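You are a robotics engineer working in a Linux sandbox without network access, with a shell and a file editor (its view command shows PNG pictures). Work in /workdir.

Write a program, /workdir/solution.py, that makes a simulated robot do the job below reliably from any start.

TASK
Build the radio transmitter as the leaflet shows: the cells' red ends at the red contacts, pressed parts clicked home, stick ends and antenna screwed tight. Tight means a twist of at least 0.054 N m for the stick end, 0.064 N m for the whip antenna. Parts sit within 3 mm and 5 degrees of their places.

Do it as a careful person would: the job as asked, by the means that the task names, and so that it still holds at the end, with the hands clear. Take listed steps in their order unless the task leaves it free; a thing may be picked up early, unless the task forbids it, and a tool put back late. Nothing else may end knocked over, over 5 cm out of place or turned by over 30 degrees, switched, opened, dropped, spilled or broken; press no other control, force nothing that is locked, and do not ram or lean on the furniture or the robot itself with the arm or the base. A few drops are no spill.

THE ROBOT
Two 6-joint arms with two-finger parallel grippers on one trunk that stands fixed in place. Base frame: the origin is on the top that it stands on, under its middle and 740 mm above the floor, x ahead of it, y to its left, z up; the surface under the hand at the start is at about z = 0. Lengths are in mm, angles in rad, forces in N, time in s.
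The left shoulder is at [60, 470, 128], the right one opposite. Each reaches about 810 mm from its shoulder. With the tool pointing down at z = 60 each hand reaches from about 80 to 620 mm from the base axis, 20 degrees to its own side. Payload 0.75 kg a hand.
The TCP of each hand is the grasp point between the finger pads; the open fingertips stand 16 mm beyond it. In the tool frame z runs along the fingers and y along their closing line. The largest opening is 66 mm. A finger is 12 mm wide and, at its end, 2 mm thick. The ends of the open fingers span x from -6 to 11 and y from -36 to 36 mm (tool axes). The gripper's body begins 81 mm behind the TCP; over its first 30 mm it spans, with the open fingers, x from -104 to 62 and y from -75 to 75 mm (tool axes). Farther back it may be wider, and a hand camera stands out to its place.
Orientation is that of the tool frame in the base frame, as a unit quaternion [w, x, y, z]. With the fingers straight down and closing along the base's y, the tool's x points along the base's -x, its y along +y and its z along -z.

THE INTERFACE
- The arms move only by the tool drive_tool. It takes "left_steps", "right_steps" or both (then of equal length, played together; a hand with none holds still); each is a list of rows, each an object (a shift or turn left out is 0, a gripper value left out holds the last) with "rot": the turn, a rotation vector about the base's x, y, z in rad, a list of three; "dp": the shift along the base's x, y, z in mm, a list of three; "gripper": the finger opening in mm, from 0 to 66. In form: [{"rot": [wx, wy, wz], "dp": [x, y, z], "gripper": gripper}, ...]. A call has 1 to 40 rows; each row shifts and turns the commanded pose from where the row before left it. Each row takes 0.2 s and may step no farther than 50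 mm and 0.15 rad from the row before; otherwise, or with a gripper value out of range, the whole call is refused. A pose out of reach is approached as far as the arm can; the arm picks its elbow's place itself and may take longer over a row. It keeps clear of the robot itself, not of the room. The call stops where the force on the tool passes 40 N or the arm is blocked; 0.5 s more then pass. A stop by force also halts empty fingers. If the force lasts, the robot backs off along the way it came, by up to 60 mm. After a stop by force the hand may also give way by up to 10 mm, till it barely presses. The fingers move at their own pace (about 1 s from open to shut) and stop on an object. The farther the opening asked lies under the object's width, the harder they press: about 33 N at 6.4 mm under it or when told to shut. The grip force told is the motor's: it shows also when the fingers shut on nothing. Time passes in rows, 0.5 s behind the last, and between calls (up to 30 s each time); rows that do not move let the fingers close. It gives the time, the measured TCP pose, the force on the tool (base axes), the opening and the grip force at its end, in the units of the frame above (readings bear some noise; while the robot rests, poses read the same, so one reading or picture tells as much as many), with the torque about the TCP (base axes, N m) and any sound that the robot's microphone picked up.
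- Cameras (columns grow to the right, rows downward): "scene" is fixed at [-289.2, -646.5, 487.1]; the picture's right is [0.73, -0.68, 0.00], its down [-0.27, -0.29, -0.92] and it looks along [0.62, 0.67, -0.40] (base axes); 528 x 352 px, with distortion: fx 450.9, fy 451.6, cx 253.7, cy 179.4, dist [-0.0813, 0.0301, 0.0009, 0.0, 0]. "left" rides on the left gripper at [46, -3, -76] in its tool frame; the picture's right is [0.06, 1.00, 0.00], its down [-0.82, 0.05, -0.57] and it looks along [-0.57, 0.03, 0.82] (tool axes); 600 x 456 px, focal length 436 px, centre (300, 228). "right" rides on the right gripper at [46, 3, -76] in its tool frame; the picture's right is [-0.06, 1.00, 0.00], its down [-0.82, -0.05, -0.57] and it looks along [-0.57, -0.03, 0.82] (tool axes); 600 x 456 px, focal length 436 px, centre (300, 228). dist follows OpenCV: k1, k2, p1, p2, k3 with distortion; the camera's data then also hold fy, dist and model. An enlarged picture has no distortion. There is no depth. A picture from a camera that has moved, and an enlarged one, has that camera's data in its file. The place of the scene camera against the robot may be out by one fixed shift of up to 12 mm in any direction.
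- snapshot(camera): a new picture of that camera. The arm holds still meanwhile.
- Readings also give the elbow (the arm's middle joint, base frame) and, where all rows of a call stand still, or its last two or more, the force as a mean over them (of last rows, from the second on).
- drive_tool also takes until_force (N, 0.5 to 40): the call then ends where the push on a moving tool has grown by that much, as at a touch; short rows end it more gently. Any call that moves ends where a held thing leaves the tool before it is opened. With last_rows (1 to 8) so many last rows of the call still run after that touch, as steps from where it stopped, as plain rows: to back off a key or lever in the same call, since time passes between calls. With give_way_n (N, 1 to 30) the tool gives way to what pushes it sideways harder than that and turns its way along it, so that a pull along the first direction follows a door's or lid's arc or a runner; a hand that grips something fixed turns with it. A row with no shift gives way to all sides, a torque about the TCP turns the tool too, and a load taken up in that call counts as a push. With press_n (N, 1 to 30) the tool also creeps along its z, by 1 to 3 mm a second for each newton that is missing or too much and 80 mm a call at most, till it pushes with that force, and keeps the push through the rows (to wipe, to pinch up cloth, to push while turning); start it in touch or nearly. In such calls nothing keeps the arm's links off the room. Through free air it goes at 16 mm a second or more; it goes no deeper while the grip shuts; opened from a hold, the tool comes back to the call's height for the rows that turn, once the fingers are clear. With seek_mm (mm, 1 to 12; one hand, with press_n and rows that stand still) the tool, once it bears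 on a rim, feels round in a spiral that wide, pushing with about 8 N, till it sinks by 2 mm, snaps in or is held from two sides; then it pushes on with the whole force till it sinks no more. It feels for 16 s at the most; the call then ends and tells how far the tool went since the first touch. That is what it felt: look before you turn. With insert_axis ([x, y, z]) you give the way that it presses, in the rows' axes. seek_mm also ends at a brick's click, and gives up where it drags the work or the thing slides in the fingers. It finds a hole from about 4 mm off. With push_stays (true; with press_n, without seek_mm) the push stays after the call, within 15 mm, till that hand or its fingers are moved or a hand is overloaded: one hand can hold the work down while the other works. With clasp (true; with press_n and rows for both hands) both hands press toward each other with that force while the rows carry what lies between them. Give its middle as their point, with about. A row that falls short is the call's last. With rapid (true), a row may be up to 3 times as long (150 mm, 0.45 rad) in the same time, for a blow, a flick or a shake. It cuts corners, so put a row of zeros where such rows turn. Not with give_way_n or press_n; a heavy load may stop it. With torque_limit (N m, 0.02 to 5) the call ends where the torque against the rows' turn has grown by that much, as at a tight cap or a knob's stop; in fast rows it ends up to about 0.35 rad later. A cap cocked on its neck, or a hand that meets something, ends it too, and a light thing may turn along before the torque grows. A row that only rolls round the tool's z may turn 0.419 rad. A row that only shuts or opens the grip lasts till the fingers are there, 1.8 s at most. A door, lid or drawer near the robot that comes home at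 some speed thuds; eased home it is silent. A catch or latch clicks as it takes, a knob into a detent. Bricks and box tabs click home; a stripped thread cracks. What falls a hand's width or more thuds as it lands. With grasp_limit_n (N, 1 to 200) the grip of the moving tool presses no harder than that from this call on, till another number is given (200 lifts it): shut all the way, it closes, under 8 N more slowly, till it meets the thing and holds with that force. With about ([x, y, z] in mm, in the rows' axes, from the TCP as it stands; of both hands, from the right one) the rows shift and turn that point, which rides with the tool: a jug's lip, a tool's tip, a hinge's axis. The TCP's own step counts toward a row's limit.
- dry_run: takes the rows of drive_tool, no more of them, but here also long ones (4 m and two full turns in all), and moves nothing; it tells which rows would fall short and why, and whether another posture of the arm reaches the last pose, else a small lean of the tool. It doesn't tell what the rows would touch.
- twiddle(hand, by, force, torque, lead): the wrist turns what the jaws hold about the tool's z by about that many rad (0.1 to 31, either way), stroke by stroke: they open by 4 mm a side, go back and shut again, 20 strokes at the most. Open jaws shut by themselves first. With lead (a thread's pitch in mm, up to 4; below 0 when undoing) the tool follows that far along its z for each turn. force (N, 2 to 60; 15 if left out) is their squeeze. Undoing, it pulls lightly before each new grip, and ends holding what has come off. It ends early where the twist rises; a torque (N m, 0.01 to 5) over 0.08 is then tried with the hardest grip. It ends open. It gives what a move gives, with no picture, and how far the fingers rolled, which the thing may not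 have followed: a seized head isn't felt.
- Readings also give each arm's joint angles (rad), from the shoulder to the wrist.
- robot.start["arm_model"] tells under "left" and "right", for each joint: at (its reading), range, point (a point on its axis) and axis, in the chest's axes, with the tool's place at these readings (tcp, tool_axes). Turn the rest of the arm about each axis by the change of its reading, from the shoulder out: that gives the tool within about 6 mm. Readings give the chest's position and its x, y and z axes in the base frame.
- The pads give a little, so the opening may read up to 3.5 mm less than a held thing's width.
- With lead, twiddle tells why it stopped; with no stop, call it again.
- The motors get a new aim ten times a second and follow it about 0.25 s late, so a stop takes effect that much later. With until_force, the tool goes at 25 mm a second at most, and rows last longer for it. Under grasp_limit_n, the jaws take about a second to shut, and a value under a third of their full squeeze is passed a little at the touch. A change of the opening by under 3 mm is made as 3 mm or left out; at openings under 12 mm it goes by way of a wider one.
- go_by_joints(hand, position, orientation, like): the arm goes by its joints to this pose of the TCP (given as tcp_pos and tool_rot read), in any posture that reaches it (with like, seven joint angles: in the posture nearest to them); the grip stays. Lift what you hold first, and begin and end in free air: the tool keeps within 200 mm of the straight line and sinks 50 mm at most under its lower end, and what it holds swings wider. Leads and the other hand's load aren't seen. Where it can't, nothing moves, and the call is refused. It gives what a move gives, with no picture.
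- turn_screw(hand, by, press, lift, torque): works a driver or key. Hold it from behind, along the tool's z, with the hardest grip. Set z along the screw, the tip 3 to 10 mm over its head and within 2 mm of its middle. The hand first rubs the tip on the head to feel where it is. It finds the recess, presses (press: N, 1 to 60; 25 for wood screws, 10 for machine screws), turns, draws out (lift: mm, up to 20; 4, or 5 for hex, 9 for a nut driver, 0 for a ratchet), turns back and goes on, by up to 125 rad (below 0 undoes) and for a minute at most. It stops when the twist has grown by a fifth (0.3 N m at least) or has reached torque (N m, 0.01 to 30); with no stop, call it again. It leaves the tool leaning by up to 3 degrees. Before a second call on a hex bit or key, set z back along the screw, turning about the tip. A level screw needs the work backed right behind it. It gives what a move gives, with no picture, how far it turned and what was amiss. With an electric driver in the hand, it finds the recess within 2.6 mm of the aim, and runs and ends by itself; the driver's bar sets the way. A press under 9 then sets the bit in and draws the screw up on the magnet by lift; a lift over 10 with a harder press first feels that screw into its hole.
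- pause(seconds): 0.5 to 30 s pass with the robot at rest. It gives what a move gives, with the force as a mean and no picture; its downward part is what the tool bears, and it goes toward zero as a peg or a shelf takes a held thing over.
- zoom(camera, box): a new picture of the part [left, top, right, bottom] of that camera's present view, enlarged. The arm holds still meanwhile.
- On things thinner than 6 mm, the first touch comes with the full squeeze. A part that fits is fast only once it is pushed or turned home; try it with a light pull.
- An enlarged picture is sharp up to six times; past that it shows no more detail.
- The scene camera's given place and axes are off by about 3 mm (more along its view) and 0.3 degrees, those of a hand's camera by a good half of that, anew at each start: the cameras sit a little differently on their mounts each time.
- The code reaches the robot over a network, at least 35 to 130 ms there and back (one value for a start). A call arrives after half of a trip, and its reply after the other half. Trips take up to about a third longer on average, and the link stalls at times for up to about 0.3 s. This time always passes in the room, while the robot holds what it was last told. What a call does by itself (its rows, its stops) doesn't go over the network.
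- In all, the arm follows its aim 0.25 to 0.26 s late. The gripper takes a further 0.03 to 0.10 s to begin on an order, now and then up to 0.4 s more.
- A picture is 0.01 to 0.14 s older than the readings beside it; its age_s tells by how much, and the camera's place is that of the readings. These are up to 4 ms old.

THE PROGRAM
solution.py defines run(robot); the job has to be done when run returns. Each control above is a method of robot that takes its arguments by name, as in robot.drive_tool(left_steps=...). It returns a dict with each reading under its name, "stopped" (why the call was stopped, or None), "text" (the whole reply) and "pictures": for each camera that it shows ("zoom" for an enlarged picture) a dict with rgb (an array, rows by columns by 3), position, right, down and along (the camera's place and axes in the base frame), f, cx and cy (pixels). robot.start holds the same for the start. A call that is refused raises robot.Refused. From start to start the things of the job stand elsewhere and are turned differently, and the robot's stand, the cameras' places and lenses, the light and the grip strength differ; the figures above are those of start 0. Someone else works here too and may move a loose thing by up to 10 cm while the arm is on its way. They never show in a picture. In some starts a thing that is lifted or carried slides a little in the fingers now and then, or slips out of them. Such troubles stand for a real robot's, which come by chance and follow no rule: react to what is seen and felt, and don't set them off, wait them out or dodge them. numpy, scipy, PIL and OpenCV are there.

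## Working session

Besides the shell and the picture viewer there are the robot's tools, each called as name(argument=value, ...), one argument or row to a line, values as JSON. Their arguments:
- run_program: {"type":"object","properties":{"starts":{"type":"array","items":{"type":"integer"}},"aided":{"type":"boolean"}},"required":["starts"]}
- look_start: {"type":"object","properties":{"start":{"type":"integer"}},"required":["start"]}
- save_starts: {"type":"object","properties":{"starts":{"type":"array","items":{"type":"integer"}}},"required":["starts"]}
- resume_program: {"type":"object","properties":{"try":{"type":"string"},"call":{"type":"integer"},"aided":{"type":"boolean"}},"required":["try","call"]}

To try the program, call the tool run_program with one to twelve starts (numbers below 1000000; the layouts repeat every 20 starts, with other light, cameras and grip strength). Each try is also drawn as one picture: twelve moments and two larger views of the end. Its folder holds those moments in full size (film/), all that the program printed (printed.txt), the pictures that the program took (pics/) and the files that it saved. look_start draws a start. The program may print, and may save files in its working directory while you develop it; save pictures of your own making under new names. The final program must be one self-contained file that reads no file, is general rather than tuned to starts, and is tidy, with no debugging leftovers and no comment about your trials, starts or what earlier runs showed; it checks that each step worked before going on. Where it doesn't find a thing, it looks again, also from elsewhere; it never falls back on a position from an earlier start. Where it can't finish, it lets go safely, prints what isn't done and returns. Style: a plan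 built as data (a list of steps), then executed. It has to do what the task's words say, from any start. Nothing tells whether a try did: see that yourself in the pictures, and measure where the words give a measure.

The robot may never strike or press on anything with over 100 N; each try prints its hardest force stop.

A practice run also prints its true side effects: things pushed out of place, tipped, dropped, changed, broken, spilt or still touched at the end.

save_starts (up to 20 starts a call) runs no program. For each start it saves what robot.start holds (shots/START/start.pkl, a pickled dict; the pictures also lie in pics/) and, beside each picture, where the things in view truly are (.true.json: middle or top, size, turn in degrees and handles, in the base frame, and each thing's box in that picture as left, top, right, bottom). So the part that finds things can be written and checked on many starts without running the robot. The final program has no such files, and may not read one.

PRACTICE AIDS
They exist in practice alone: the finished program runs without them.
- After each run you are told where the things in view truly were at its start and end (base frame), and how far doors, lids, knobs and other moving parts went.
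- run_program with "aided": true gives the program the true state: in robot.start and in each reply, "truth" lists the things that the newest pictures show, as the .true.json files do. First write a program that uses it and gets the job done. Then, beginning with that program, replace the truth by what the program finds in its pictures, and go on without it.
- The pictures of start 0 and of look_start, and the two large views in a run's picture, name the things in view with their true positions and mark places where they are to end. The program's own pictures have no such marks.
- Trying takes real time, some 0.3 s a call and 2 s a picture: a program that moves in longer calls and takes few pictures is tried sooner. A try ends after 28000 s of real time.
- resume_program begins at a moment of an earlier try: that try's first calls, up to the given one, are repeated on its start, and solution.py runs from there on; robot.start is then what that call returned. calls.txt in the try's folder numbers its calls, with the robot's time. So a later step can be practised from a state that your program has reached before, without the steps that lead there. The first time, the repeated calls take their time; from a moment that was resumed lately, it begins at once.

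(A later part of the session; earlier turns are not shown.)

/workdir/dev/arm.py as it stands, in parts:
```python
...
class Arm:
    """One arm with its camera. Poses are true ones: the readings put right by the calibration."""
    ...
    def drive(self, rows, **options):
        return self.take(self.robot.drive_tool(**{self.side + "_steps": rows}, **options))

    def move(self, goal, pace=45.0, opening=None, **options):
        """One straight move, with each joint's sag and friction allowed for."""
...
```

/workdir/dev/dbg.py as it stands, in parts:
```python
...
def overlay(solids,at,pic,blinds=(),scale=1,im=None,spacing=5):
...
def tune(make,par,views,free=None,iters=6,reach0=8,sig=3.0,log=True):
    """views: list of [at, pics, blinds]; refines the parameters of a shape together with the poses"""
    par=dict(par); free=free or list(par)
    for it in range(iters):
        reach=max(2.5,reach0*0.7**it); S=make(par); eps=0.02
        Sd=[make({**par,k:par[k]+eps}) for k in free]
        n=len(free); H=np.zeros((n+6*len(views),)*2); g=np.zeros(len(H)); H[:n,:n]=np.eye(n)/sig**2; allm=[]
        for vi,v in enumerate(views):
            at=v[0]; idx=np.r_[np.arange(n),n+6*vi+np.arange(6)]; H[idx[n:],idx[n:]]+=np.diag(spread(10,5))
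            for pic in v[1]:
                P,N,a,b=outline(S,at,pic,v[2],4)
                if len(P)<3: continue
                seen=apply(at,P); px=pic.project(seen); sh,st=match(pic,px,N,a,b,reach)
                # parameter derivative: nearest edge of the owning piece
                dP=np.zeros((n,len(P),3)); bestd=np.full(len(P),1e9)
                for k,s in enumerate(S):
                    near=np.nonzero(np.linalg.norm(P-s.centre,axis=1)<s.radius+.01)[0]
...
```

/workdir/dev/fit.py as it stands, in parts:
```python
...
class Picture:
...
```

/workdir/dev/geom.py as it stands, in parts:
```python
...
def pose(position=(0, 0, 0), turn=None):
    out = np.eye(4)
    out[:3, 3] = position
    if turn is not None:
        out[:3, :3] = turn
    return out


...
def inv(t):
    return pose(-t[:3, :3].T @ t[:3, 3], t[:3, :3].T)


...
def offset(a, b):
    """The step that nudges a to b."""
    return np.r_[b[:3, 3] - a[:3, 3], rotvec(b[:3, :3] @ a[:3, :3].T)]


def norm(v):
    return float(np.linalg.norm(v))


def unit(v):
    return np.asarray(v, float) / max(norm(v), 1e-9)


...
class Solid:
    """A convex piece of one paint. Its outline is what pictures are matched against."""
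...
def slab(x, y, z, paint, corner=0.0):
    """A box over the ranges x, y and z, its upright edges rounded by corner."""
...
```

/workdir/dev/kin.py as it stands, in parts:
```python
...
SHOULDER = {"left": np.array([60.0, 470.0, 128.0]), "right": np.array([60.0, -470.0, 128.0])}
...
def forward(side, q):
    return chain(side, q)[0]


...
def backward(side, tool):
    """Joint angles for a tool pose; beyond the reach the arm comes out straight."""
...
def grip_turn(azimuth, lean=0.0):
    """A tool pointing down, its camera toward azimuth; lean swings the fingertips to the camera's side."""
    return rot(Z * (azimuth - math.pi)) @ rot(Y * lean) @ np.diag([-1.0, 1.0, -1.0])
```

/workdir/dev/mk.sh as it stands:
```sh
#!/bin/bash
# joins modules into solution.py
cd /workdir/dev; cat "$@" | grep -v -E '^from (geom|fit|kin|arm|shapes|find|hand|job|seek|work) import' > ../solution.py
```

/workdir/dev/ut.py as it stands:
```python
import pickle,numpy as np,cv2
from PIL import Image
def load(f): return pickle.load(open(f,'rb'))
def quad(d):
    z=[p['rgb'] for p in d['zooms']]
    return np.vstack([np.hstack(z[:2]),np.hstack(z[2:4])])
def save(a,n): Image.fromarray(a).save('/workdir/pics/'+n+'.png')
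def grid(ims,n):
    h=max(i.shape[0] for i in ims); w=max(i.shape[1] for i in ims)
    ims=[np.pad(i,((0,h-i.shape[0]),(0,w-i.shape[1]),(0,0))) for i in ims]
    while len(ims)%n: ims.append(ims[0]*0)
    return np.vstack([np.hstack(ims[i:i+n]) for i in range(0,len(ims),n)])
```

run_program(
  starts=[0],
  aided=true,
)

```text
start 0: the program ran to its end; ended at 325 s after 248 calls; force stops 0; side effects: none; picture: runs/008_start0/film.png
truly, at the start (base frame, mm): transmitter case middle [273.0, 32.0, 22.0], turned 84.0 degrees; red gimbal middle [395.0, -198.0, 28.0], turned -90.0 degrees; blue gimbal middle [318.0, -327.0, 28.0], turned 140.0 degrees; face plate middle [303.0, 302.0, 19.0], turned -74.0 degrees; screen middle [181.0, 314.0, 12.0], turned -74.0 degrees; radio module middle [225.0, 193.0, 14.0], turned 120.0 degrees; stick end middle [325.0, -185.0, 16.0], turned -90.0 degrees; trim knob middle [238.0, -260.0, 13.0], turned 175.0 degrees; round cell middle [169.0, -178.0, 9.0], turned 76.0 degrees; stick end middle [341.0, -229.0, 12.0], turned -171.0 degrees; trim knob middle [433.0, -356.0, 13.0], turned -27.0 degrees; round cell middle [166.0, -311.0, 9.0], turned -83.0 degrees; whip antenna middle [395.0, -344.0, 40.0], turned -90.0 degrees; transmitter leaflet middle [562.0, -17.0, 133.0], turned -90.0 degrees; gimbal tray middle [325.0, -263.0, 8.0], turned -90.0 degrees; face plate tray middle [268.0, 292.0, 7.0], turned -74.0 degrees
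truly, at the end (base frame, mm): transmitter case middle [208.0, -6.0, 22.0], turned 178.0 degrees; blue gimbal middle [318.0, -327.0, 28.0], turned 140.0 degrees; face plate middle [303.0, 302.0, 19.0], turned -74.0 degrees; screen middle [181.0, 314.0, 12.0], turned -74.0 degrees; radio module middle [225.0, 193.0, 14.0], turned 120.0 degrees; stick end middle [325.0, -185.0, 16.0], turned -90.0 degrees; trim knob middle [238.0, -260.0, 13.0], turned 175.0 degrees; round cell middle [169.0, -178.0, 9.0], turned 76.0 degrees; stick end middle [341.0, -229.0, 12.0], turned -171.0 degrees; trim knob middle [433.0, -356.0, 13.0], turned -27.0 degrees; round cell middle [166.0, -311.0, 9.0], turned -83.0 degrees; whip antenna middle [395.0, -344.0, 40.0], turned -90.0 degrees; face plate tray middle [268.0, 292.0, 7.0], turned -74.0 degrees; gimbal tray middle [325.0, -263.0, 8.0], turned -90.0 degrees
```

```bash
cd /workdir; cat runs/008_start0/log.txt | cut -c1-200
```

```text
skip 0
left share 0.29 179 pred [ 0.95 -3.67 -1.68 -0.67  1.86 -3.14] move [-0.54 -1.25  0.22 -0.06  0.26 -0.02] False
left share 0.27 174 pred [-0.26 -0.77  1.03 -3.08  0.19 -0.74] move [ 0.42  2.26  4.96 -0.41  0.07 -0.32] False
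left share 0.15 89 pred [-3.24  1.77  7.7  -2.61  1.06  4.25] move [-0.13 -1.51 -0.95 -0.21  0.13 -0.13] False
left share 0.75 521 pred [ 5.5  -5.86 -3.34  2.33  2.47  0.4 ] move [ 0.66 -0.35 -4.46 -0.17  0.1   0.02] False
left share 0.64 346 pred [-3.71  0.63 -0.68  0.62 -0.12  0.1 ] move [-1.62  0.4   2.03 -0.31 -0.12 -0.22] False
skip 0
right share 0.36 226 pred [-1.65 -5.41 -4.94  9.11 -2.9   3.28] move [-0.31 -0.1   5.32  0.49  0.33 -0.24] False
right share 0.25 128 pred [-0.47  3.31  2.14  3.2  -3.9   2.13] move [-16.52  12.39   8.53  -9.06  22.83 -75.55] True
right share 0.22 163 pred [-5.37 -0.76  1.53  4.65 -4.3   0.78] move [ 1.63 -0.12  3.25  0.35 -0.27 -0.33] False
right share 0.35 198 pred [ 2.63 -1.08  0.41  0.17  1.27  4.4 ] move [-3.49 -0.08 -1.88  0.56 -0.64  0.42] False
skip 5
case [278.75  37.62   0.04] 85.98673763743103 {'name': 'transmitter case', 'centre': [273.0, 32.0, 22.0], 'size': [188.0, 132.0, 43.0], 'yaw': 84.0, 'tilt': 0, 'foot_top_z': [0.0, 43.0]}
mover left 0.47987054835955933 [  0.  -64.5  34. ]
1.9791726661803548
0.9065291431490422
width 2.6 [ 2.8 -4.1  0.3]
lifted 2.6 [ 0.5 -2.5 -7.8] [ 1.29 -1.2   8.49 -0.02 -0.01  0.  ] [{'name': 'transmitter case', 'centre': [272.0, 35.0, 43.0], 'size': [188.0, 132.0, 43.0], 'yaw': 84.0, 'tilt': 1, 'foot_top_z': [19.0
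skip 0
left share 0.86 222 pred [-1.03 -0.62 -1.6   0.17 -0.4  -0.12] move [-10.74 -33.34  -9.56   0.08  -0.38   0.1 ] True
left share 0.81 211 pred [-0.07  0.8  -1.27 -0.44 -0.59 -0.34] move [ 1.75 -1.08  2.61 -0.35  0.32 -0.27] False
left share 0.77 221 pred [-0.36 -0.8  -0.86  0.04  0.16  0.14] move [-0.42  0.14  4.01 -0.03 -0.35  0.08] False
left share 0.88 231 pred [-0.96 -0.47 -1.42  0.08  0.17  0.18] move [ 0.77 -0.96 -2.19 -0.45  0.3  -0.05] False
left share 0.87 253 pred [-0.17  0.28 -0.1  -0.31 -0.03  0.08] move [-1.49 -1.28 10.12 -1.05 -0.35 -0.05] False
left share 0.78 275 pred [-0.03 -0.21 -0.84  0.34 -0.19  0.06] move [-3.84 -0.32 -2.35 -1.18 -0.77  0.51] False
left share 0.77 255 pred [ 0.14  0.14 -0.27 -0.01 -0.34  0.03] move [  3.91   3.13  -1.03  16.03  -7.78 -47.27] True
left [-0.    0.3  -0.16  3.61  0.75 -1.48] [-1.74  0.58  0.43 -0.04 -0.01 -0.03]
0.2/-1.3/0.4 1.6/-0.2/0.1 0.2/-0.8/0.4 0.6/1.7/0.3 0.2/0.5/0.1 1.1/0.2/0.3 0.5/0.2/0.1 0.6/0.1/0.1
1.7/-0.4/0.2 0.5/-0.2/0.1 1.1/-0.2/0.2 0.4/1.5/0.3 0.5/-1.7/0.1 0.6/0.4/0.1 1.5/2.7/0.3 0.5/0.3/0.2
3.2/-1.3/0.2 0.4/-0.3/0.3 0.8/-1.3/0.1 0.3/0.7/0.2 0.4/0.7/0.4 0.8/1.3/0.3 0.3/-0.5/0.3 0.2/-0.3/0.2
1.8/-1.7/0.4 0.4/0.7/0.4 0.1/-0.5/0.1 0.2/0.5/0.1 0.5/0.5/0.2 1.3/-1.7/0.1 0.7/2.0/0.3 0.9/-0.0/0.3
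0.6/-2.7/0.7 0.7/-0.4/0.3 0.9/0.3/0.3 2.5/1.8/0.4 1.0/0.2/0.4 1.4/-0.7/0.1 0.4/0.3/0.3 1.2/-0.5/0.3
1.4/1.2/0.2 0.7/1.0/0.3 1.0/1.0/0.4 1.0/1.8/0.3 0.7/1.3/0.3 0.2/-2.2/0.1 1.1/0.8/0.4 0.3/0.7/0.2
skip 0
right share 0.27 154 pred [-1.88 -1.23  2.75  2.38 -0.03  2.57] move [-2.48 -0.33  2.52  0.11  0.56  0.23] False
right share 0.18 111 pred [ 0.13  1.94 -3.88 -0.    0.64 -0.23] move [-17.73   5.73  -0.26  -0.13   0.36 -21.88] True
right share 0.21 121 pred [-0.69  0.97  0.74 -4.06 -0.1   0.72] move [-0.7   0.23  3.52  0.35 -0.12  0.41] False
right share 0.2 114 pred [-1.79 -1.12 -0.99 -1.39  3.64  3.42] move [-0.99  0.66 -1.75  0.46 -0.21 -0.18] False
right share 0.24 116 pred [ 0.58 -1.44 -2.4  -2.95 -0.53  2.29] move [ 0.1  -0.02 -2.6   0.26 -0.14  0.05] False
right share 0.14 71 pred [ 3.06  3.36 -3.21 -0.68 -1.18  0.57] move [ 12.7  -40.64   9.08 -55.3   14.09 145.69] True
right share 0.21 163 pred [-4.28 -2.71  2.73 -2.04 -1.02 -0.06] move [-2.76 -1.32 10.98  0.57  0.06  0.16] False
right [0. 0. 0. 0. 0. 0.] [0. 0. 0. 0. 0. 0.]
0.6/-0.1/0.2 1.1/0.5/0.2 0.8/-0.4/0.5 0.2/0.4/0.3 0.7/0.3/0.2 1.0/-0.2/0.2 0.7/0.8/0.4 0.4/-0.2/0.4
1.2/-2.3/0.5 0.8/-0.4/0.2 0.7/0.6/0.1 0.6/-0.3/0.2 0.7/2.0/0.3 0.9/1.9/0.1 0.2/1.0/0.1 0.9/-0.1/0.5
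1.6/-3.6/0.5 0.2/-0.6/0.2 0.5/0.6/0.5 0.3/-0.1/0.2 0.3/1.6/0.2 1.4/0.9/0.5 1.4/-0.1/0.3 0.4/-0.1/0.2
1.0/1.4/0.3 0.5/0.9/0.4 0.8/1.4/0.3 0.6/-1.0/0.3 1.0/1.1/0.5 1.0/-0.9/0.5 1.3/-0.8/0.4 0.7/0.7/0.6
1.2/-2.1/0.5 0.7/0.6/0.5 1.1/-0.9/0.5 0.3/-0.1/0.2 0.6/1.0/0.2 1.0/1.1/0.3 0.2/0.3/0.2 1.1/-0.7/0.3
2.0/-0.9/0.4 1.4/0.6/0.2 1.0/-0.9/0.1 1.2/1.2/0.1 0.7/0.1/0.4 0.7/0.4/0.2 0.7/1.2/0.1 0.9/-0.3/0.4
```

```bash
cd /workdir/dev; cat > e3.py <<'E'
import pickle
def run(robot):
    a=Arm(robot,'right'); out=[]
    Arm(robot,'left').move(pose((250,420,220),grip_turn(math.pi)))
    for p in((250,-20,100),(300,-280,100)):
        T=pose(p,grip_turn(-math.pi/2)); robot.go_by_joints(hand='right',position=list(p),orientation=list(np.roll(Rotation.from_matrix(T[:3,:3]).as_quat(),1)))
        qc=backward('right',T); q0=qc.copy(); rec=[]
        for st in [1]*26+[-1]*40+[0]*3+[4]*10+[-4]*10+[15,0,0,-15,0,0,15,-8,4,-2,30,0,0,-30,0,0]:
            qn=qc+st*1e-3*np.array([.5,1,-1,.5,.5,.5]); d=offset(forward('right',qc),forward('right',qn)); qc=qn
            a.drive([{'dp':list(d[:3]),'rot':list(d[3:])},{}]); rec.append(np.r_[qc-q0,a.read-q0])
        out.append(np.array(rec))
    pickle.dump(out,open('ramp.pkl','wb'))
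E
./mk.sh geom.py kin.py fit.py shapes.py arm.py e3.py; python3 -c "import matplotlib; print(matplotlib.__version__)"
```

```text
Traceback (most recent call last):
  File "<string>", line 1, in <module>
    import matplotlib; print(matplotlib.__version__)
    ^^^^^^^^^^^^^^^^^
ModuleNotFoundError: No module named 'matplotlib'
```

run_program(
  starts=[0],
)

```text
start 0: the program ran to its end; ended at 218 s after 213 calls; force stops 0; side effects: none; picture: runs/009_start0/film.png
truly, at the start (base frame, mm): transmitter case middle [273.0, 32.0, 22.0], turned 84.0 degrees; red gimbal middle [395.0, -198.0, 28.0], turned -90.0 degrees; blue gimbal middle [318.0, -327.0, 28.0], turned 140.0 degrees; face plate middle [303.0, 302.0, 19.0], turned -74.0 degrees; screen middle [181.0, 314.0, 12.0], turned -74.0 degrees; radio module middle [225.0, 193.0, 14.0], turned 120.0 degrees; stick end middle [325.0, -185.0, 16.0], turned -90.0 degrees; trim knob middle [238.0, -260.0, 13.0], turned 175.0 degrees; round cell middle [169.0, -178.0, 9.0], turned 76.0 degrees; stick end middle [341.0, -229.0, 12.0], turned -171.0 degrees; trim knob middle [433.0, -356.0, 13.0], turned -27.0 degrees; round cell middle [166.0, -311.0, 9.0], turned -83.0 degrees; whip antenna middle [395.0, -344.0, 40.0], turned -90.0 degrees; transmitter leaflet middle [562.0, -17.0, 133.0], turned -90.0 degrees; gimbal tray middle [325.0, -263.0, 8.0], turned -90.0 degrees; face plate tray middle [268.0, 292.0, 7.0], turned -74.0 degrees
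truly, at the end (base frame, mm): transmitter case middle [273.0, 32.0, 22.0], turned 84.0 degrees; red gimbal middle [395.0, -198.0, 28.0], turned -90.0 degrees; blue gimbal middle [318.0, -327.0, 28.0], turned 140.0 degrees; face plate middle [303.0, 302.0, 19.0], turned -74.0 degrees; screen middle [181.0, 314.0, 12.0], turned -74.0 degrees; radio module middle [225.0, 193.0, 14.0], turned 120.0 degrees; stick end middle [325.0, -185.0, 16.0], turned -90.0 degrees; trim knob middle [238.0, -260.0, 13.0], turned 175.0 degrees; round cell middle [169.0, -178.0, 9.0], turned 76.0 degrees; stick end middle [341.0, -229.0, 12.0], turned -171.0 degrees; trim knob middle [433.0, -356.0, 13.0], turned -27.0 degrees; round cell middle [166.0, -311.0, 9.0], turned -83.0 degrees; gimbal tray middle [325.0, -263.0, 8.0], turned -90.0 degrees; face plate tray middle [268.0, 292.0, 7.0], turned -74.0 degrees; transmitter leaflet middle [562.0, -17.0, 133.0], turned -90.0 degrees
```

```bash
cd /workdir/dev; cat > plot.py <<'E'
import numpy as np,cv2
def plot(series,w=600,h=200,title=''):
    im=np.full((h,w,3),255,np.uint8); lo=min(np.min(s) for s in series); hi=max(np.max(s) for s in series)+1e-9
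    for s,c in zip(series,[(0,0,0),(220,0,0),(0,140,0),(0,0,220)]):
        p=np.c_[np.linspace(5,w-5,len(s)),h-5-(np.array(s)-lo)/(hi-lo)*(h-20)].round().astype(np.int32); cv2.polylines(im,[p],False,c,1)
        for q in p: cv2.circle(im,tuple(map(int,q)),1,c,-1)
    cv2.putText(im,f'{title} {lo:.1f}..{hi:.1f}',(5,12),0,.4,(0,0,0)); return im
E
python3 - <<'E'
from ut import *; from plot import *
R=load('../runs/009_start0/ramp.pkl')
save(grid([plot([r[:,j]*1e3,r[:,6+j]*1e3],title=f'j{j}') for j in range(6) for r in R],2),'a')
E
```

```text
(no output)
```

View /workdir/pics/a.png

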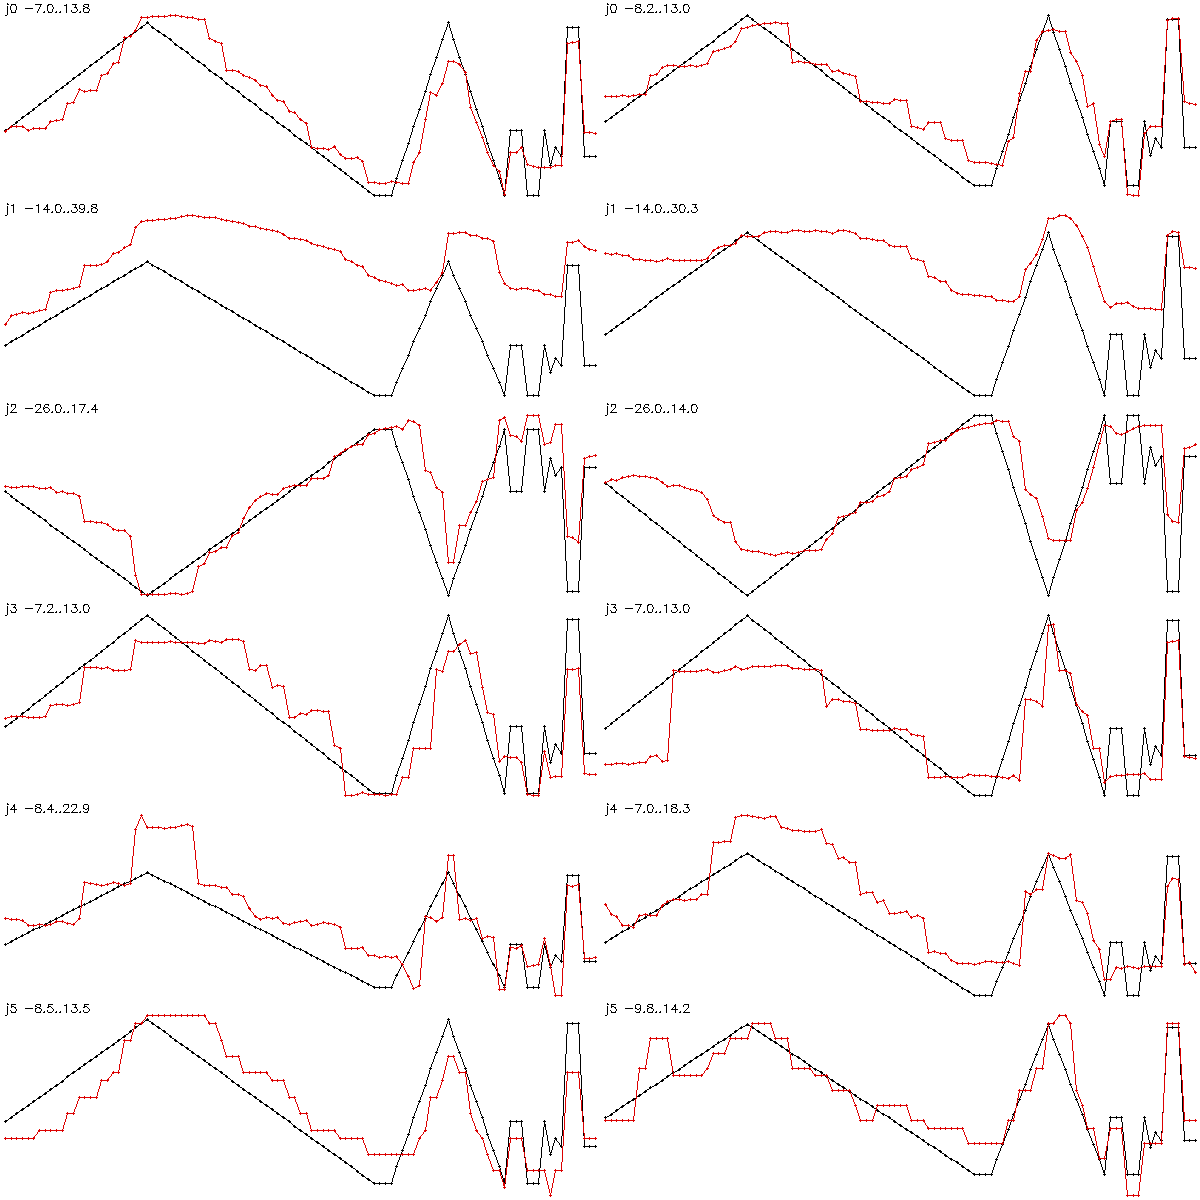

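```bash
cd /workdir/dev; cat > e3.py <<'E'
import pickle
def run(robot):
    np.set_printoptions(precision=2,suppress=True,linewidth=200)
    log=open('log.txt','w'); P=lambda *a:print(*a,file=log,flush=True)
    a=Arm(robot,'right'); out=[]
    Arm(robot,'left').move(pose((250,420,220),grip_turn(math.pi)))
    T=pose((250,-20,100),grip_turn(-math.pi/2)); a.move(T)
    def rep(name,calls,n=10):
        Q=[];E=[]
        for i in range(n):
            for rows,o in calls(i): a.drive(rows,**o)
            Q.append(a.read*1e3); E.append(offset(T,a.tool)[:3])
        P(name,'sd q',np.std(Q,0),'mean',np.mean(E,0),'sd',np.std(E,0)); return np.array(Q)
    up=([{'dp':[0,0,25]},{}],{})
    q=rep('tiny',lambda i:[([{'dp':[0,0,.001*(-1)**i]}],{})],14); P((q-q[0]).T)
    q=rep('small',lambda i:[([{'dp':[0,0,.3*(-1)**i]}],{})],14); P((q-q[0]).T)
    for n in(1,5,25):
        rep(f'down{n}',lambda i:[up,([{'dp':[0,0,-25/n]}]*n,{})])
    rep('down ease',lambda i:[up,([{'dp':[0,0,-d]} for d in(10,7,4,2,1,.5,.3,.2)]+[{}],{})])
    rep('down 5 until',lambda i:[up,([{'dp':[0,0,-5]}]*5,dict(until_force=30))])
    rep('down 5 + tiny tail',lambda i:[up,([{'dp':[0,0,-5]}]*5+[{'dp':[0,0,.01]},{'dp':[0,0,-.01]}]*6,{})])
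    q=rep('rest',lambda i:[([{}]*10,{})],5); P((q-q[0]).T)
    P(a.reply['text'])
E
./mk.sh geom.py kin.py fit.py shapes.py arm.py e3.py
```

```text
(no output)
```

run_program(
  starts=[1],
  aided=true,
)

```text
start 1: the program ran to its end; ended at 267 s after 155 calls; force stops 0; side effects: none; picture: runs/010_start1/film.png
truly, at the start (base frame, mm): transmitter case middle [235.0, -2.0, 22.0], turned -127.0 degrees; red gimbal middle [364.0, -188.0, 28.0], turned -91.0 degrees; blue gimbal middle [362.0, -268.0, 28.0], turned -91.0 degrees; face plate middle [300.0, 261.0, 19.0], turned -85.0 degrees; screen middle [183.0, 295.0, 12.0], turned -85.0 degrees; radio module middle [206.0, 189.0, 14.0], turned -130.0 degrees; stick end middle [294.0, -174.0, 16.0], turned -91.0 degrees; trim knob middle [275.0, -312.0, 13.0], turned -26.0 degrees; round cell middle [191.0, -277.0, 15.0], turned -80.0 degrees; stick end middle [262.0, -207.0, 12.0], turned 73.0 degrees; trim knob middle [431.0, -348.0, 8.0], turned 24.0 degrees; round cell middle [208.0, -353.0, 18.0], turned 31.0 degrees; whip antenna middle [361.0, -334.0, 40.0], turned -91.0 degrees; gimbal tray middle [292.0, -252.0, 8.0], turned -91.0 degrees; transmitter leaflet middle [537.0, -95.0, 133.0], turned -88.0 degrees; face plate tray middle [265.0, 257.0, 7.0], turned -85.0 degrees
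truly, at the end (base frame, mm): transmitter case middle [235.0, -2.0, 22.0], turned -127.0 degrees; red gimbal middle [364.0, -188.0, 28.0], turned -91.0 degrees; blue gimbal middle [362.0, -268.0, 28.0], turned -91.0 degrees; face plate middle [300.0, 261.0, 19.0], turned -85.0 degrees; screen middle [183.0, 295.0, 12.0], turned -85.0 degrees; radio module middle [206.0, 189.0, 14.0], turned -130.0 degrees; stick end middle [294.0, -174.0, 16.0], turned -91.0 degrees; trim knob middle [275.0, -312.0, 13.0], turned -26.0 degrees; round cell middle [191.0, -277.0, 15.0], turned -80.0 degrees; stick end middle [262.0, -207.0, 12.0], turned 73.0 degrees; trim knob middle [431.0, -348.0, 8.0], turned 24.0 degrees; round cell middle [208.0, -353.0, 18.0], turned 31.0 degrees; whip antenna middle [361.0, -334.0, 40.0], turned -91.0 degrees; gimbal tray middle [292.0, -252.0, 8.0], turned -91.0 degrees; face plate tray middle [265.0, 257.0, 7.0], turned -85.0 degrees; transmitter leaflet middle [537.0, -95.0, 133.0], turned -88.0 degrees
```

```bash
cd /workdir; head -30 runs/010_start1/log.txt | cut -c1-160
```

```text
tiny sd q [0.31 0.79 1.11 0.12 0.27 0.  ] mean [-2.48  0.19 -1.23] sd [0.27 0.21 0.09]
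[[ 0.   -0.08 -0.08 -0.17 -0.11 -0.62 -0.62 -0.7  -0.7  -0.64 -0.78 -0.73 -0.73 -0.87]
 [ 0.    0.1   0.45  0.54  0.61  1.1   1.35  1.72  1.72  1.79  1.97  2.04  2.04  2.57]
 [ 0.   -0.2  -1.2  -1.39 -1.53 -1.81 -2.29 -2.74 -2.74 -2.88 -2.89 -3.03 -3.03 -4.05]
 [ 0.   -0.03 -0.03 -0.07 -0.04 -0.25 -0.25 -0.28 -0.28 -0.26 -0.31 -0.29 -0.29 -0.35]
 [ 0.   -0.2   0.43  0.23  0.08 -0.38 -0.08 -0.14 -0.14 -0.29 -0.39 -0.53 -0.53  0.01]
 [ 0.    0.    0.    0.    0.    0.    0.    0.    0.    0.    0.    0.    0.    0.  ]]
small sd q [0.34 0.67 0.92 0.83 0.12 1.  ] mean [-1.98  0.78 -1.54] sd [0.11 0.19 0.1 ]
[[ 0.    0.06 -0.08 -0.08 -0.08 -0.63 -0.63 -0.77 -0.71 -0.65 -0.79 -0.73 -0.87 -0.81]
 [ 0.    0.07  0.1   0.8   0.8   0.87  1.02  1.05  0.97  1.54  1.57  1.63  1.66  2.43]
 [ 0.   -0.14 -0.2  -0.66 -0.66 -0.8  -0.75 -0.81 -0.99 -2.09 -2.15 -2.29 -2.34 -2.94]
 [ 0.    0.02 -0.03 -0.03 -0.03  1.75  1.75  1.69  1.72  1.74  1.68  1.71  1.65  1.67]
 [ 0.   -0.14 -0.2   0.05  0.05 -0.1  -0.14 -0.2  -0.3   0.15  0.09 -0.05 -0.11 -0.  ]
 [ 0.    0.    0.    0.    0.    0.    0.   -2.   -2.   -2.   -2.   -2.   -2.   -2.  ]]
down1 sd q [0.19 0.34 2.96 0.85 2.05 0.  ] mean [-1.21  1.51  0.53] sd [0.13 0.39 0.87]
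down5 sd q [0.11 0.43 1.25 0.05 0.47 0.  ] mean [-0.88  1.83  1.19] sd [0.08 0.26 0.36]
down25 sd q [0.15 0.46 1.62 0.46 1.15 0.  ] mean [-0.87  1.53  1.09] sd [0.15 0.28 0.45]
down ease sd q [0.22 0.64 1.59 0.09 1.12 0.  ] mean [-0.81  1.51  0.73] sd [0.15 0.26 0.45]
down 5 until sd q [0.11 0.5  1.61 0.04 1.07 0.  ] mean [-0.82  1.57  0.68] sd [0.14 0.27 0.46]
down 5 + tiny tail sd q [0.1  0.8  1.62 0.04 1.14 0.  ] mean [-0.94  1.35 -0.21] sd [0.16 0.32 0.64]
rest sd q [0.14 0.54 0.82 0.11 0.8  0.  ] mean [-1.14  1.13 -1.58] sd [0.09 0.08 0.5 ]
[[ 0.   -0.08 -0.14  0.02  0.27]
 [ 0.    0.2   0.85  1.27  1.32]
 [ 0.    0.94  1.3   1.86  2.42]
 [ 0.   -0.03 -0.06  0.01 -0.29]
 [ 0.   -0.96 -2.01 -1.76 -2.14]
 [ 0.    0.    0.    0.    0.  ]]
time: 266.8
left_tcp_pos: [246.8, 420.8, 222.9]
left_tool_rot: [0.006, 0.0, 1.0, -0.002]
```

```bash
cd /workdir/dev; cat > e3.py <<'E'
def run(robot):
    np.set_printoptions(precision=2,suppress=True,linewidth=200)
    log=open('log.txt','w'); P=lambda *a:print(*a,file=log,flush=True)
    a=Arm(robot,'right'); out=[]
    Arm(robot,'left').move(pose((250,420,220),grip_turn(math.pi)))
    for name,play,gain,rotate in(('plain',0,1,0),('play1',1e-3,1,0),('play2',2e-3,1,0),('play1 rot',1e-3,1,1),('play1 g.7',1e-3,.7,0)):
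        rng=np.random.default_rng(1); E=[]
        for i in range(12):
            T=pose((rng.uniform(170,300),-rng.uniform(-50,150),100),grip_turn(-math.pi/2+rng.uniform(-1,1))); out=[]
            a.move(pose(Z*60)@T); a.move(pose(Z*28)@T,pace=15); way=a.way[0]
            rad=unit((T[:3,3]-SHOULDER['right'])*[1,1,0]); tan=np.cross(Z,rad); r=norm((T[:3,3]-SHOULDER['right'])[:2])
            for h in(16,9,5,3,1.5,0):
                m=offset(a.tool,pose(Z*h)@T); d=m[:3]*[gain,gain,1]; d[2]=min(d[2],-.3); t=m[:3]@tan
                if abs(t)>.15: d=d+tan*r*play*(np.sign(t)-way); way=np.sign(t)
                a.drive([{'dp':list(d),'rot':list(m[3:]*(rotate or h==16))},{}])
                e=offset(pose(Z*h)@T,a.tool); out.append([e[:3]@rad,e[:3]@tan,e[2],norm(e[3:])*57])
            a.way=np.array([way,1,1,0,0,0.]); E.append(out)
        P(name); P(np.sqrt(np.mean(np.square(E),0)).T); P('max',np.abs(E).max(0)[-1],'mean rad',np.mean(E,0)[:,0])
E
./mk.sh geom.py kin.py fit.py shapes.py arm.py e3.py
```

```text
(no output)
```

run_program(
  starts=[1],
  aided=true,
)

```text
start 1: the program ran to its end; ended at 576 s after 481 calls; force stops 0; side effects: none; picture: runs/011_start1/film.png
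truly, at the start (base frame, mm): transmitter case middle [235.0, -2.0, 22.0], turned -127.0 degrees; red gimbal middle [364.0, -188.0, 28.0], turned -91.0 degrees; blue gimbal middle [362.0, -268.0, 28.0], turned -91.0 degrees; face plate middle [300.0, 261.0, 19.0], turned -85.0 degrees; screen middle [183.0, 295.0, 12.0], turned -85.0 degrees; radio module middle [206.0, 189.0, 14.0], turned -130.0 degrees; stick end middle [294.0, -174.0, 16.0], turned -91.0 degrees; trim knob middle [275.0, -312.0, 13.0], turned -26.0 degrees; round cell middle [191.0, -277.0, 15.0], turned -80.0 degrees; stick end middle [262.0, -207.0, 12.0], turned 73.0 degrees; trim knob middle [431.0, -348.0, 8.0], turned 24.0 degrees; round cell middle [208.0, -353.0, 18.0], turned 31.0 degrees; whip antenna middle [361.0, -334.0, 40.0], turned -91.0 degrees; gimbal tray middle [292.0, -252.0, 8.0], turned -91.0 degrees; transmitter leaflet middle [537.0, -95.0, 133.0], turned -88.0 degrees; face plate tray middle [265.0, 257.0, 7.0], turned -85.0 degrees
truly, at the end (base frame, mm): transmitter case middle [235.0, -2.0, 22.0], turned -127.0 degrees; red gimbal middle [364.0, -188.0, 28.0], turned -91.0 degrees; blue gimbal middle [362.0, -268.0, 28.0], turned -91.0 degrees; face plate middle [300.0, 261.0, 19.0], turned -85.0 degrees; screen middle [183.0, 295.0, 12.0], turned -85.0 degrees; radio module middle [206.0, 189.0, 14.0], turned -130.0 degrees; stick end middle [294.0, -174.0, 16.0], turned -91.0 degrees; trim knob middle [275.0, -312.0, 13.0], turned -26.0 degrees; round cell middle [191.0, -277.0, 15.0], turned -80.0 degrees; stick end middle [262.0, -207.0, 12.0], turned 73.0 degrees; trim knob middle [431.0, -348.0, 8.0], turned 24.0 degrees; round cell middle [208.0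, -353.0, 18.0], turned 31.0 degrees; whip antenna middle [361.0, -334.0, 40.0], turned -91.0 degrees; gimbal tray middle [292.0, -252.0, 8.0], turned -91.0 degrees; transmitter leaflet middle [537.0, -95.0, 133.0], turned -88.0 degrees; face plate tray middle [265.0, 257.0, 7.0], turned -85.0 degrees
```

```bash
cd /workdir; head -30 runs/011_start1/log.txt | cut -c1-160
```

```text
plain
[[0.6  0.45 0.33 0.3  0.38 0.43]
 [0.93 0.57 0.51 0.4  0.3  0.41]
 [1.65 1.01 0.45 0.68 0.39 0.91]
 [0.39 0.41 0.42 0.39 0.38 0.4 ]]
max [0.86 0.74 1.89 0.57] mean rad [-0.22  0.04  0.13 -0.02 -0.21 -0.21]
play1
[[0.4  0.33 0.43 0.4  0.35 0.37]
 [0.79 0.75 0.6  0.41 0.46 0.49]
 [1.62 1.15 1.09 0.68 0.66 0.77]
 [0.37 0.39 0.41 0.4  0.41 0.44]]
max [0.68 0.93 1.77 0.91] mean rad [-0.18 -0.14  0.15 -0.22 -0.15 -0.21]
play2
[[0.45 0.5  0.52 0.46 0.5  0.53]
 [0.46 0.45 0.48 0.4  0.26 0.51]
 [1.14 0.69 1.67 0.87 0.61 1.06]
 [0.28 0.32 0.42 0.44 0.39 0.42]]
max [1.07 1.4  2.33 0.8 ] mean rad [-0.01 -0.25  0.01 -0.14 -0.26 -0.03]
play1 rot
[[0.3  0.46 0.46 0.38 0.49 0.43]
 [0.36 0.53 0.62 0.81 0.6  0.61]
 [1.17 1.8  1.25 1.09 1.03 0.84]
 [0.32 0.33 0.28 0.27 0.26 0.21]]
max [1.03 1.1  2.32 0.41] mean rad [-0.12 -0.1   0.1  -0.06 -0.33  0.02]
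play1 g.7
[[0.38 0.47 0.28 0.39 0.34 0.36]
 [0.71 0.39 0.31 0.27 0.32 0.37]
 [2.16 1.12 1.04 0.84 0.66 0.43]
 [0.35 0.4  0.45 0.52 0.53 0.55]]
max [0.58 1.02 0.84 1.54] mean rad [-0.18 -0.22  0.06  0.05 -0.13 -0.06]
```

```bash
cd /workdir/dev; cat > e3.py <<'E'
import re
def run(robot):
    np.set_printoptions(precision=2,suppress=True,linewidth=200)
    log=open('log.txt','w'); P=lambda *a:print(*a,file=log,flush=True)
    a=Arm(robot,'right'); out=[]
    Arm(robot,'left').move(pose((250,420,220),grip_turn(math.pi)))
    first=True
    for az in(-90,-135,180,135,0,-45,45):
        T=pose((250,0,150),grip_turn(math.radians(az))); a.move(T); out=[]
        for y,z in((0,30),(0,100),(0,200),(50,60),(-60,60),(-120,60)):
            rows=[{'dp':[0,y,z-150]}]+[{'dp':[-6,0,0]}]*39
            t=robot.dry_run(right_steps=rows)['text']
            if first: P(t[:700]); first=False
            m=re.search(r'row (\d+)[^)]*',t); out.append((y,z,250-6*(int(m.group(1))-1),re.findall(r'would meet [^;]*|limit|reach',t)[:2]) if m else (y,z,None))
        P(az,[o[:3] for o in out],set(sum([o[3] for o in out if len(o)>3],[])))
E
./mk.sh geom.py kin.py fit.py shapes.py arm.py e3.py
```

```text
(no output)
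```

run_program(
  starts=[1],
  aided=true,
)

```text
start 1: the program ran to its end; ended at 29 s after 50 calls; force stops 0; side effects: none; picture: runs/012_start1/film.png
truly, at the start (base frame, mm): transmitter case middle [235.0, -2.0, 22.0], turned -127.0 degrees; red gimbal middle [364.0, -188.0, 28.0], turned -91.0 degrees; blue gimbal middle [362.0, -268.0, 28.0], turned -91.0 degrees; face plate middle [300.0, 261.0, 19.0], turned -85.0 degrees; screen middle [183.0, 295.0, 12.0], turned -85.0 degrees; radio module middle [206.0, 189.0, 14.0], turned -130.0 degrees; stick end middle [294.0, -174.0, 16.0], turned -91.0 degrees; trim knob middle [275.0, -312.0, 13.0], turned -26.0 degrees; round cell middle [191.0, -277.0, 15.0], turned -80.0 degrees; stick end middle [262.0, -207.0, 12.0], turned 73.0 degrees; trim knob middle [431.0, -348.0, 8.0], turned 24.0 degrees; round cell middle [208.0, -353.0, 18.0], turned 31.0 degrees; whip antenna middle [361.0, -334.0, 40.0], turned -91.0 degrees; gimbal tray middle [292.0, -252.0, 8.0], turned -91.0 degrees; transmitter leaflet middle [537.0, -95.0, 133.0], turned -88.0 degrees; face plate tray middle [265.0, 257.0, 7.0], turned -85.0 degrees
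truly, at the end (base frame, mm): transmitter case middle [235.0, -2.0, 22.0], turned -127.0 degrees; red gimbal middle [364.0, -188.0, 28.0], turned -91.0 degrees; blue gimbal middle [362.0, -268.0, 28.0], turned -91.0 degrees; face plate middle [300.0, 261.0, 19.0], turned -85.0 degrees; screen middle [183.0, 295.0, 12.0], turned -85.0 degrees; radio module middle [206.0, 189.0, 14.0], turned -130.0 degrees; stick end middle [294.0, -174.0, 16.0], turned -91.0 degrees; trim knob middle [275.0, -312.0, 13.0], turned -26.0 degrees; round cell middle [191.0, -277.0, 15.0], turned -80.0 degrees; stick end middle [262.0, -207.0, 12.0], turned 73.0 degrees; trim knob middle [431.0, -348.0, 8.0], turned 24.0 degrees; round cell middle [208.0, -353.0, 18.0], turned 31.0 degrees; whip antenna middle [361.0, -334.0, 40.0], turned -91.0 degrees; face plate tray middle [265.0, 257.0, 7.0], turned -85.0 degrees; gimbal tray middle [292.0, -252.0, 8.0], turned -91.0 degrees; transmitter leaflet middle [537.0, -95.0, 133.0], turned -88.0 degrees
```

```bash
cd /workdir; head -30 runs/012_start1/log.txt | cut -c1-700
```

```text
right hand would fall short: row 15, 16, 17, 18, 19, 20, 21, 22, 23, 24, 25, 26, 27, 28, 29, 30, 31, 32, 33, 34, 35, 36, 37, 38, 39, 40 (row 15: the arm would meet the robot's body; short by 6.0 mm and 0.0 rad; no clear posture reaches the last pose from here)
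-90 [(0, 30, 166), (0, 100, 166), (0, 200, 166), (50, 60, 178), (-60, 60, 154), (-120, 60, 136)] {'reach', "would meet the robot's body"}
-135 [(0, 30, 160), (0, 100, 160), (0, 200, 160), (50, 60, 172), (-60, 60, 148), (-120, 60, 136)] {'reach', "would meet the robot's body"}
180 [(0, 30, 166), (0, 100, 166), (0, 200, 166), (50, 60, 178), (-60, 60, 154), (-120, 60, 136)] {'reach', "would meet the robot's body"}
135 [(0, 30, 166), (0, 100, 166), (0, 200, 166), (50, 60, 178), (-60, 60, 154), (-120, 60, 142)] {'reach', "would meet the robot's body"}
0 [(0, 30, 166), (0, 100, 166), (0, 200, 166), (50, 60, 178), (-60, 60, 154), (-120, 60, 136)] {'reach', "would meet the robot's body"}
-45 [(0, 30, 166), (0, 100, 166), (0, 200, 166), (50, 60, 172), (-60, 60, 148), (-120, 60, 136)] {'reach', "would meet the robot's body"}
45 [(0, 30, 166), (0, 100, 166), (0, 200, 166), (50, 60, 178), (-60, 60, 148), (-120, 60, 136)] {'reach', "would meet the robot's body"}
```

```bash
cd /workdir/dev; python3 - <<'E'
from ut import *
D=load('../runs/008_start0/shots.pkl'); print([(s['name'],s['side']) for s in D['shots']])
S=[s for s in D['shots'] if s['name']=='survey']
save(grid([s['pics'][0]['rgb'] for s in S],2),'a')
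F=[s for s in D['shots'] if s['name']=='fingers' and s['side']=='left']
save(grid([cv2.resize(p['rgb'],None,fx=.66,fy=.66,interpolation=cv2.INTER_AREA) for s in F for p in s['pics']],3),'b')
E
```

```text
[('survey', 'left'), ('survey', 'left'), ('survey', 'right'), ('survey', 'right'), ('pinch', 'left'), ('lift', 'left'), ('fingers', 'left'), ('fingers', 'left'), ('fingers', 'left'), ('fingers', 'right'), ('fingers', 'right'), ('fingers', 'right')]
```

View /workdir/pics/a.png

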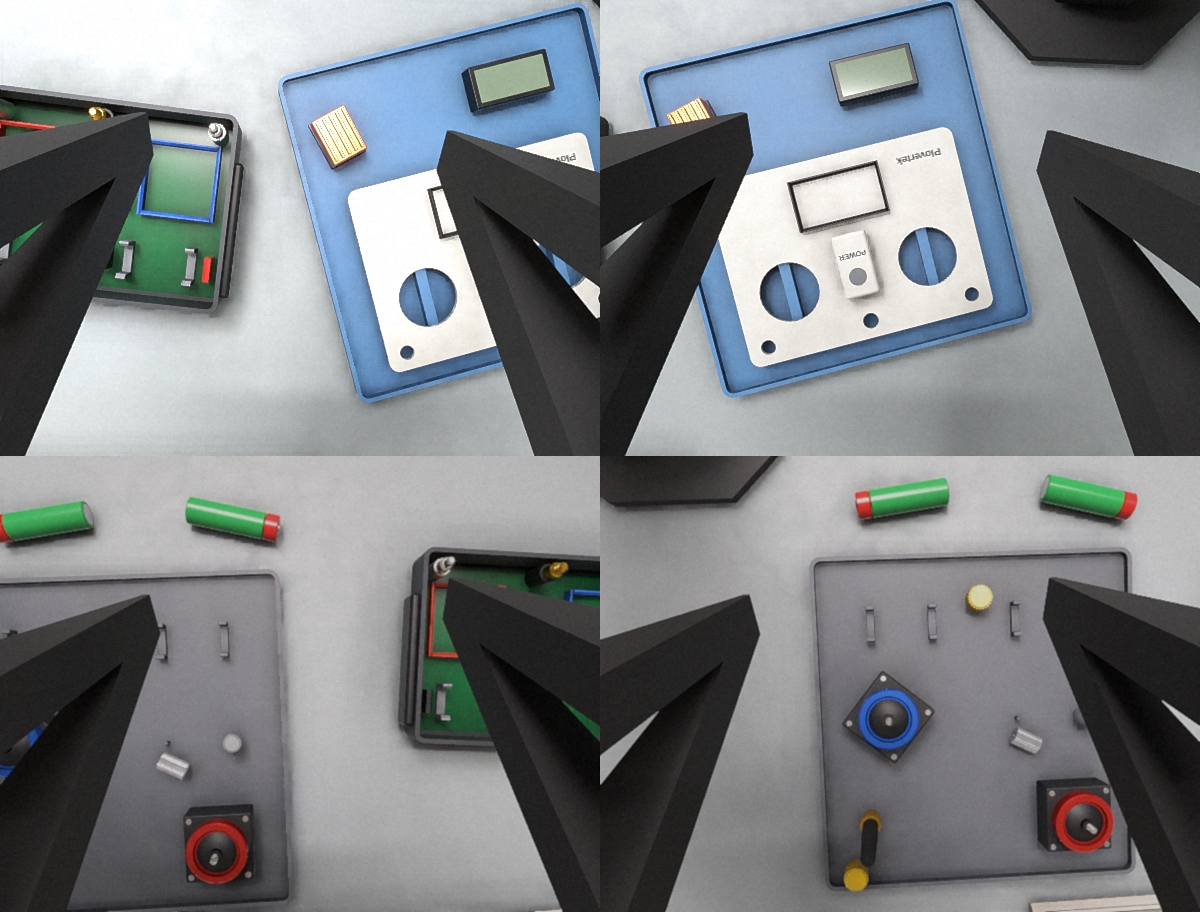

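View /workdir/pics/b.png

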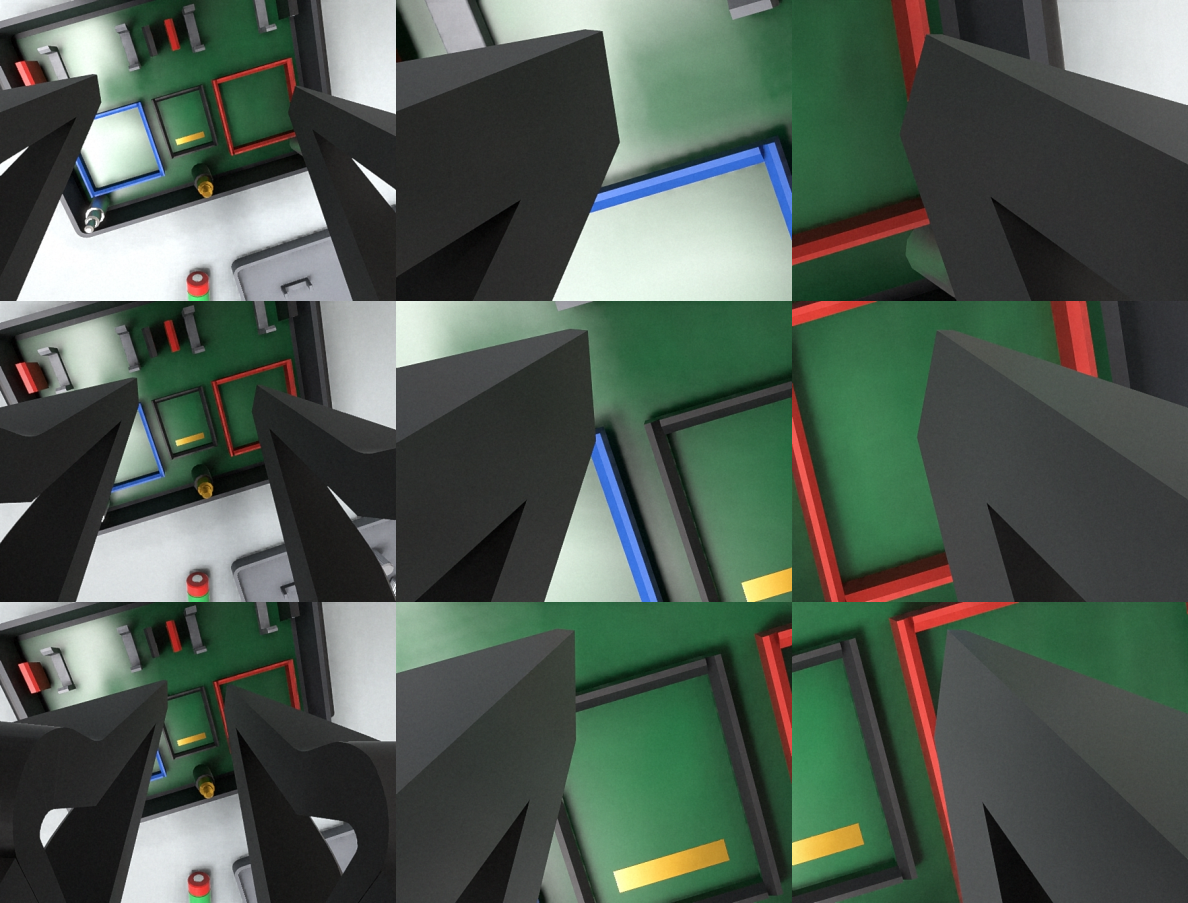

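```bash
cd /workdir/dev; python3 - <<'E'
import re
s=open('dbg.py').read()
s=s.replace("""        reach=max(2.5,reach0*0.7**it); S=make(par); eps=0.02
        Sd=[make({**par,k:par[k]+eps}) for k in free]
""","""        reach=max(2.5,reach0*0.7**it); eps=0.02; cache={}
""").replace("""            at=v[0]; idx""","""            arg=tuple(v[3:])
            if arg not in cache: cache[arg]=make(par,*arg),[make({**par,k:par[k]+eps},*arg) for k in free]
            S,Sd=cache[arg]
            at=v[0]; idx""")
open('dbg.py','w').write(s)
E
cat > m_finger.py <<'E'
from dbg import *
np.set_printoptions(precision=2,suppress=True,linewidth=200)
def make(p,w):
    P=np.array([(6,0,16),(-6,0,16),(6,p['t0'],16),(-6,p['t0'],16),(p['a1'],0,-30),(-p['a2'],0,-30),(p['c'],p['t'],-30),(-p['c'],p['t'],-30)])
    return [Solid((P+[0,w/2,0])*[1,s,1],'black') for s in(1,-1)]+[slab((-80,40),(s*(w/2-1),s*120)[::s],(-70,-30),'blind') for s in(1,-1)]
if __name__=='__main__':
    D=load('../runs/008_start0/shots.pkl'); V=[]
    for s in D['shots']:
        if s['side']=='left' and s['name'] in('survey','fingers'): V.append([inv(D['cal']['left'][1]),[Picture(p) for p in s['pics'][1:]],[],s['width']])
    par=dict(t0=2,a1=16,a2=16,c=16,t=15)
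    par=tune(make,par,V,iters=10,reach0=30,sig=5)
    for v in V: print(v[3],offset(D['cal']['left'][1],inv(v[0]))*[1,1,1,57,57,57])
    S=[s for s in D['shots'] if s['side']=='left' and s['name'] in('survey','fingers')]
    save(grid([overlay(make(par,V[i][3]),V[i][0],Picture(S[i]['pics'][0])) for i in(1,4)],2),'a')
E
python3 m_finger.py
```

```text
inl 0.12 med 9.0 t0=-5.80?, a1=7.36?, a2=38.67?, c=0.59?, t=53.59?
66.0 [-42.52  -6.34  -4.77  -3.37  23.6   -1.51]
66.0 [-34.48 -12.5    1.19  -4.24  14.62  -6.  ]
66.0 [-36.16   4.49  -6.43   2.03  20.76   1.69]
40.0 [-35.15  11.34 -14.99   4.36  19.69   2.52]
20.0 [  0.39 -13.16   7.19  -8.4   -2.1   -0.99]
```

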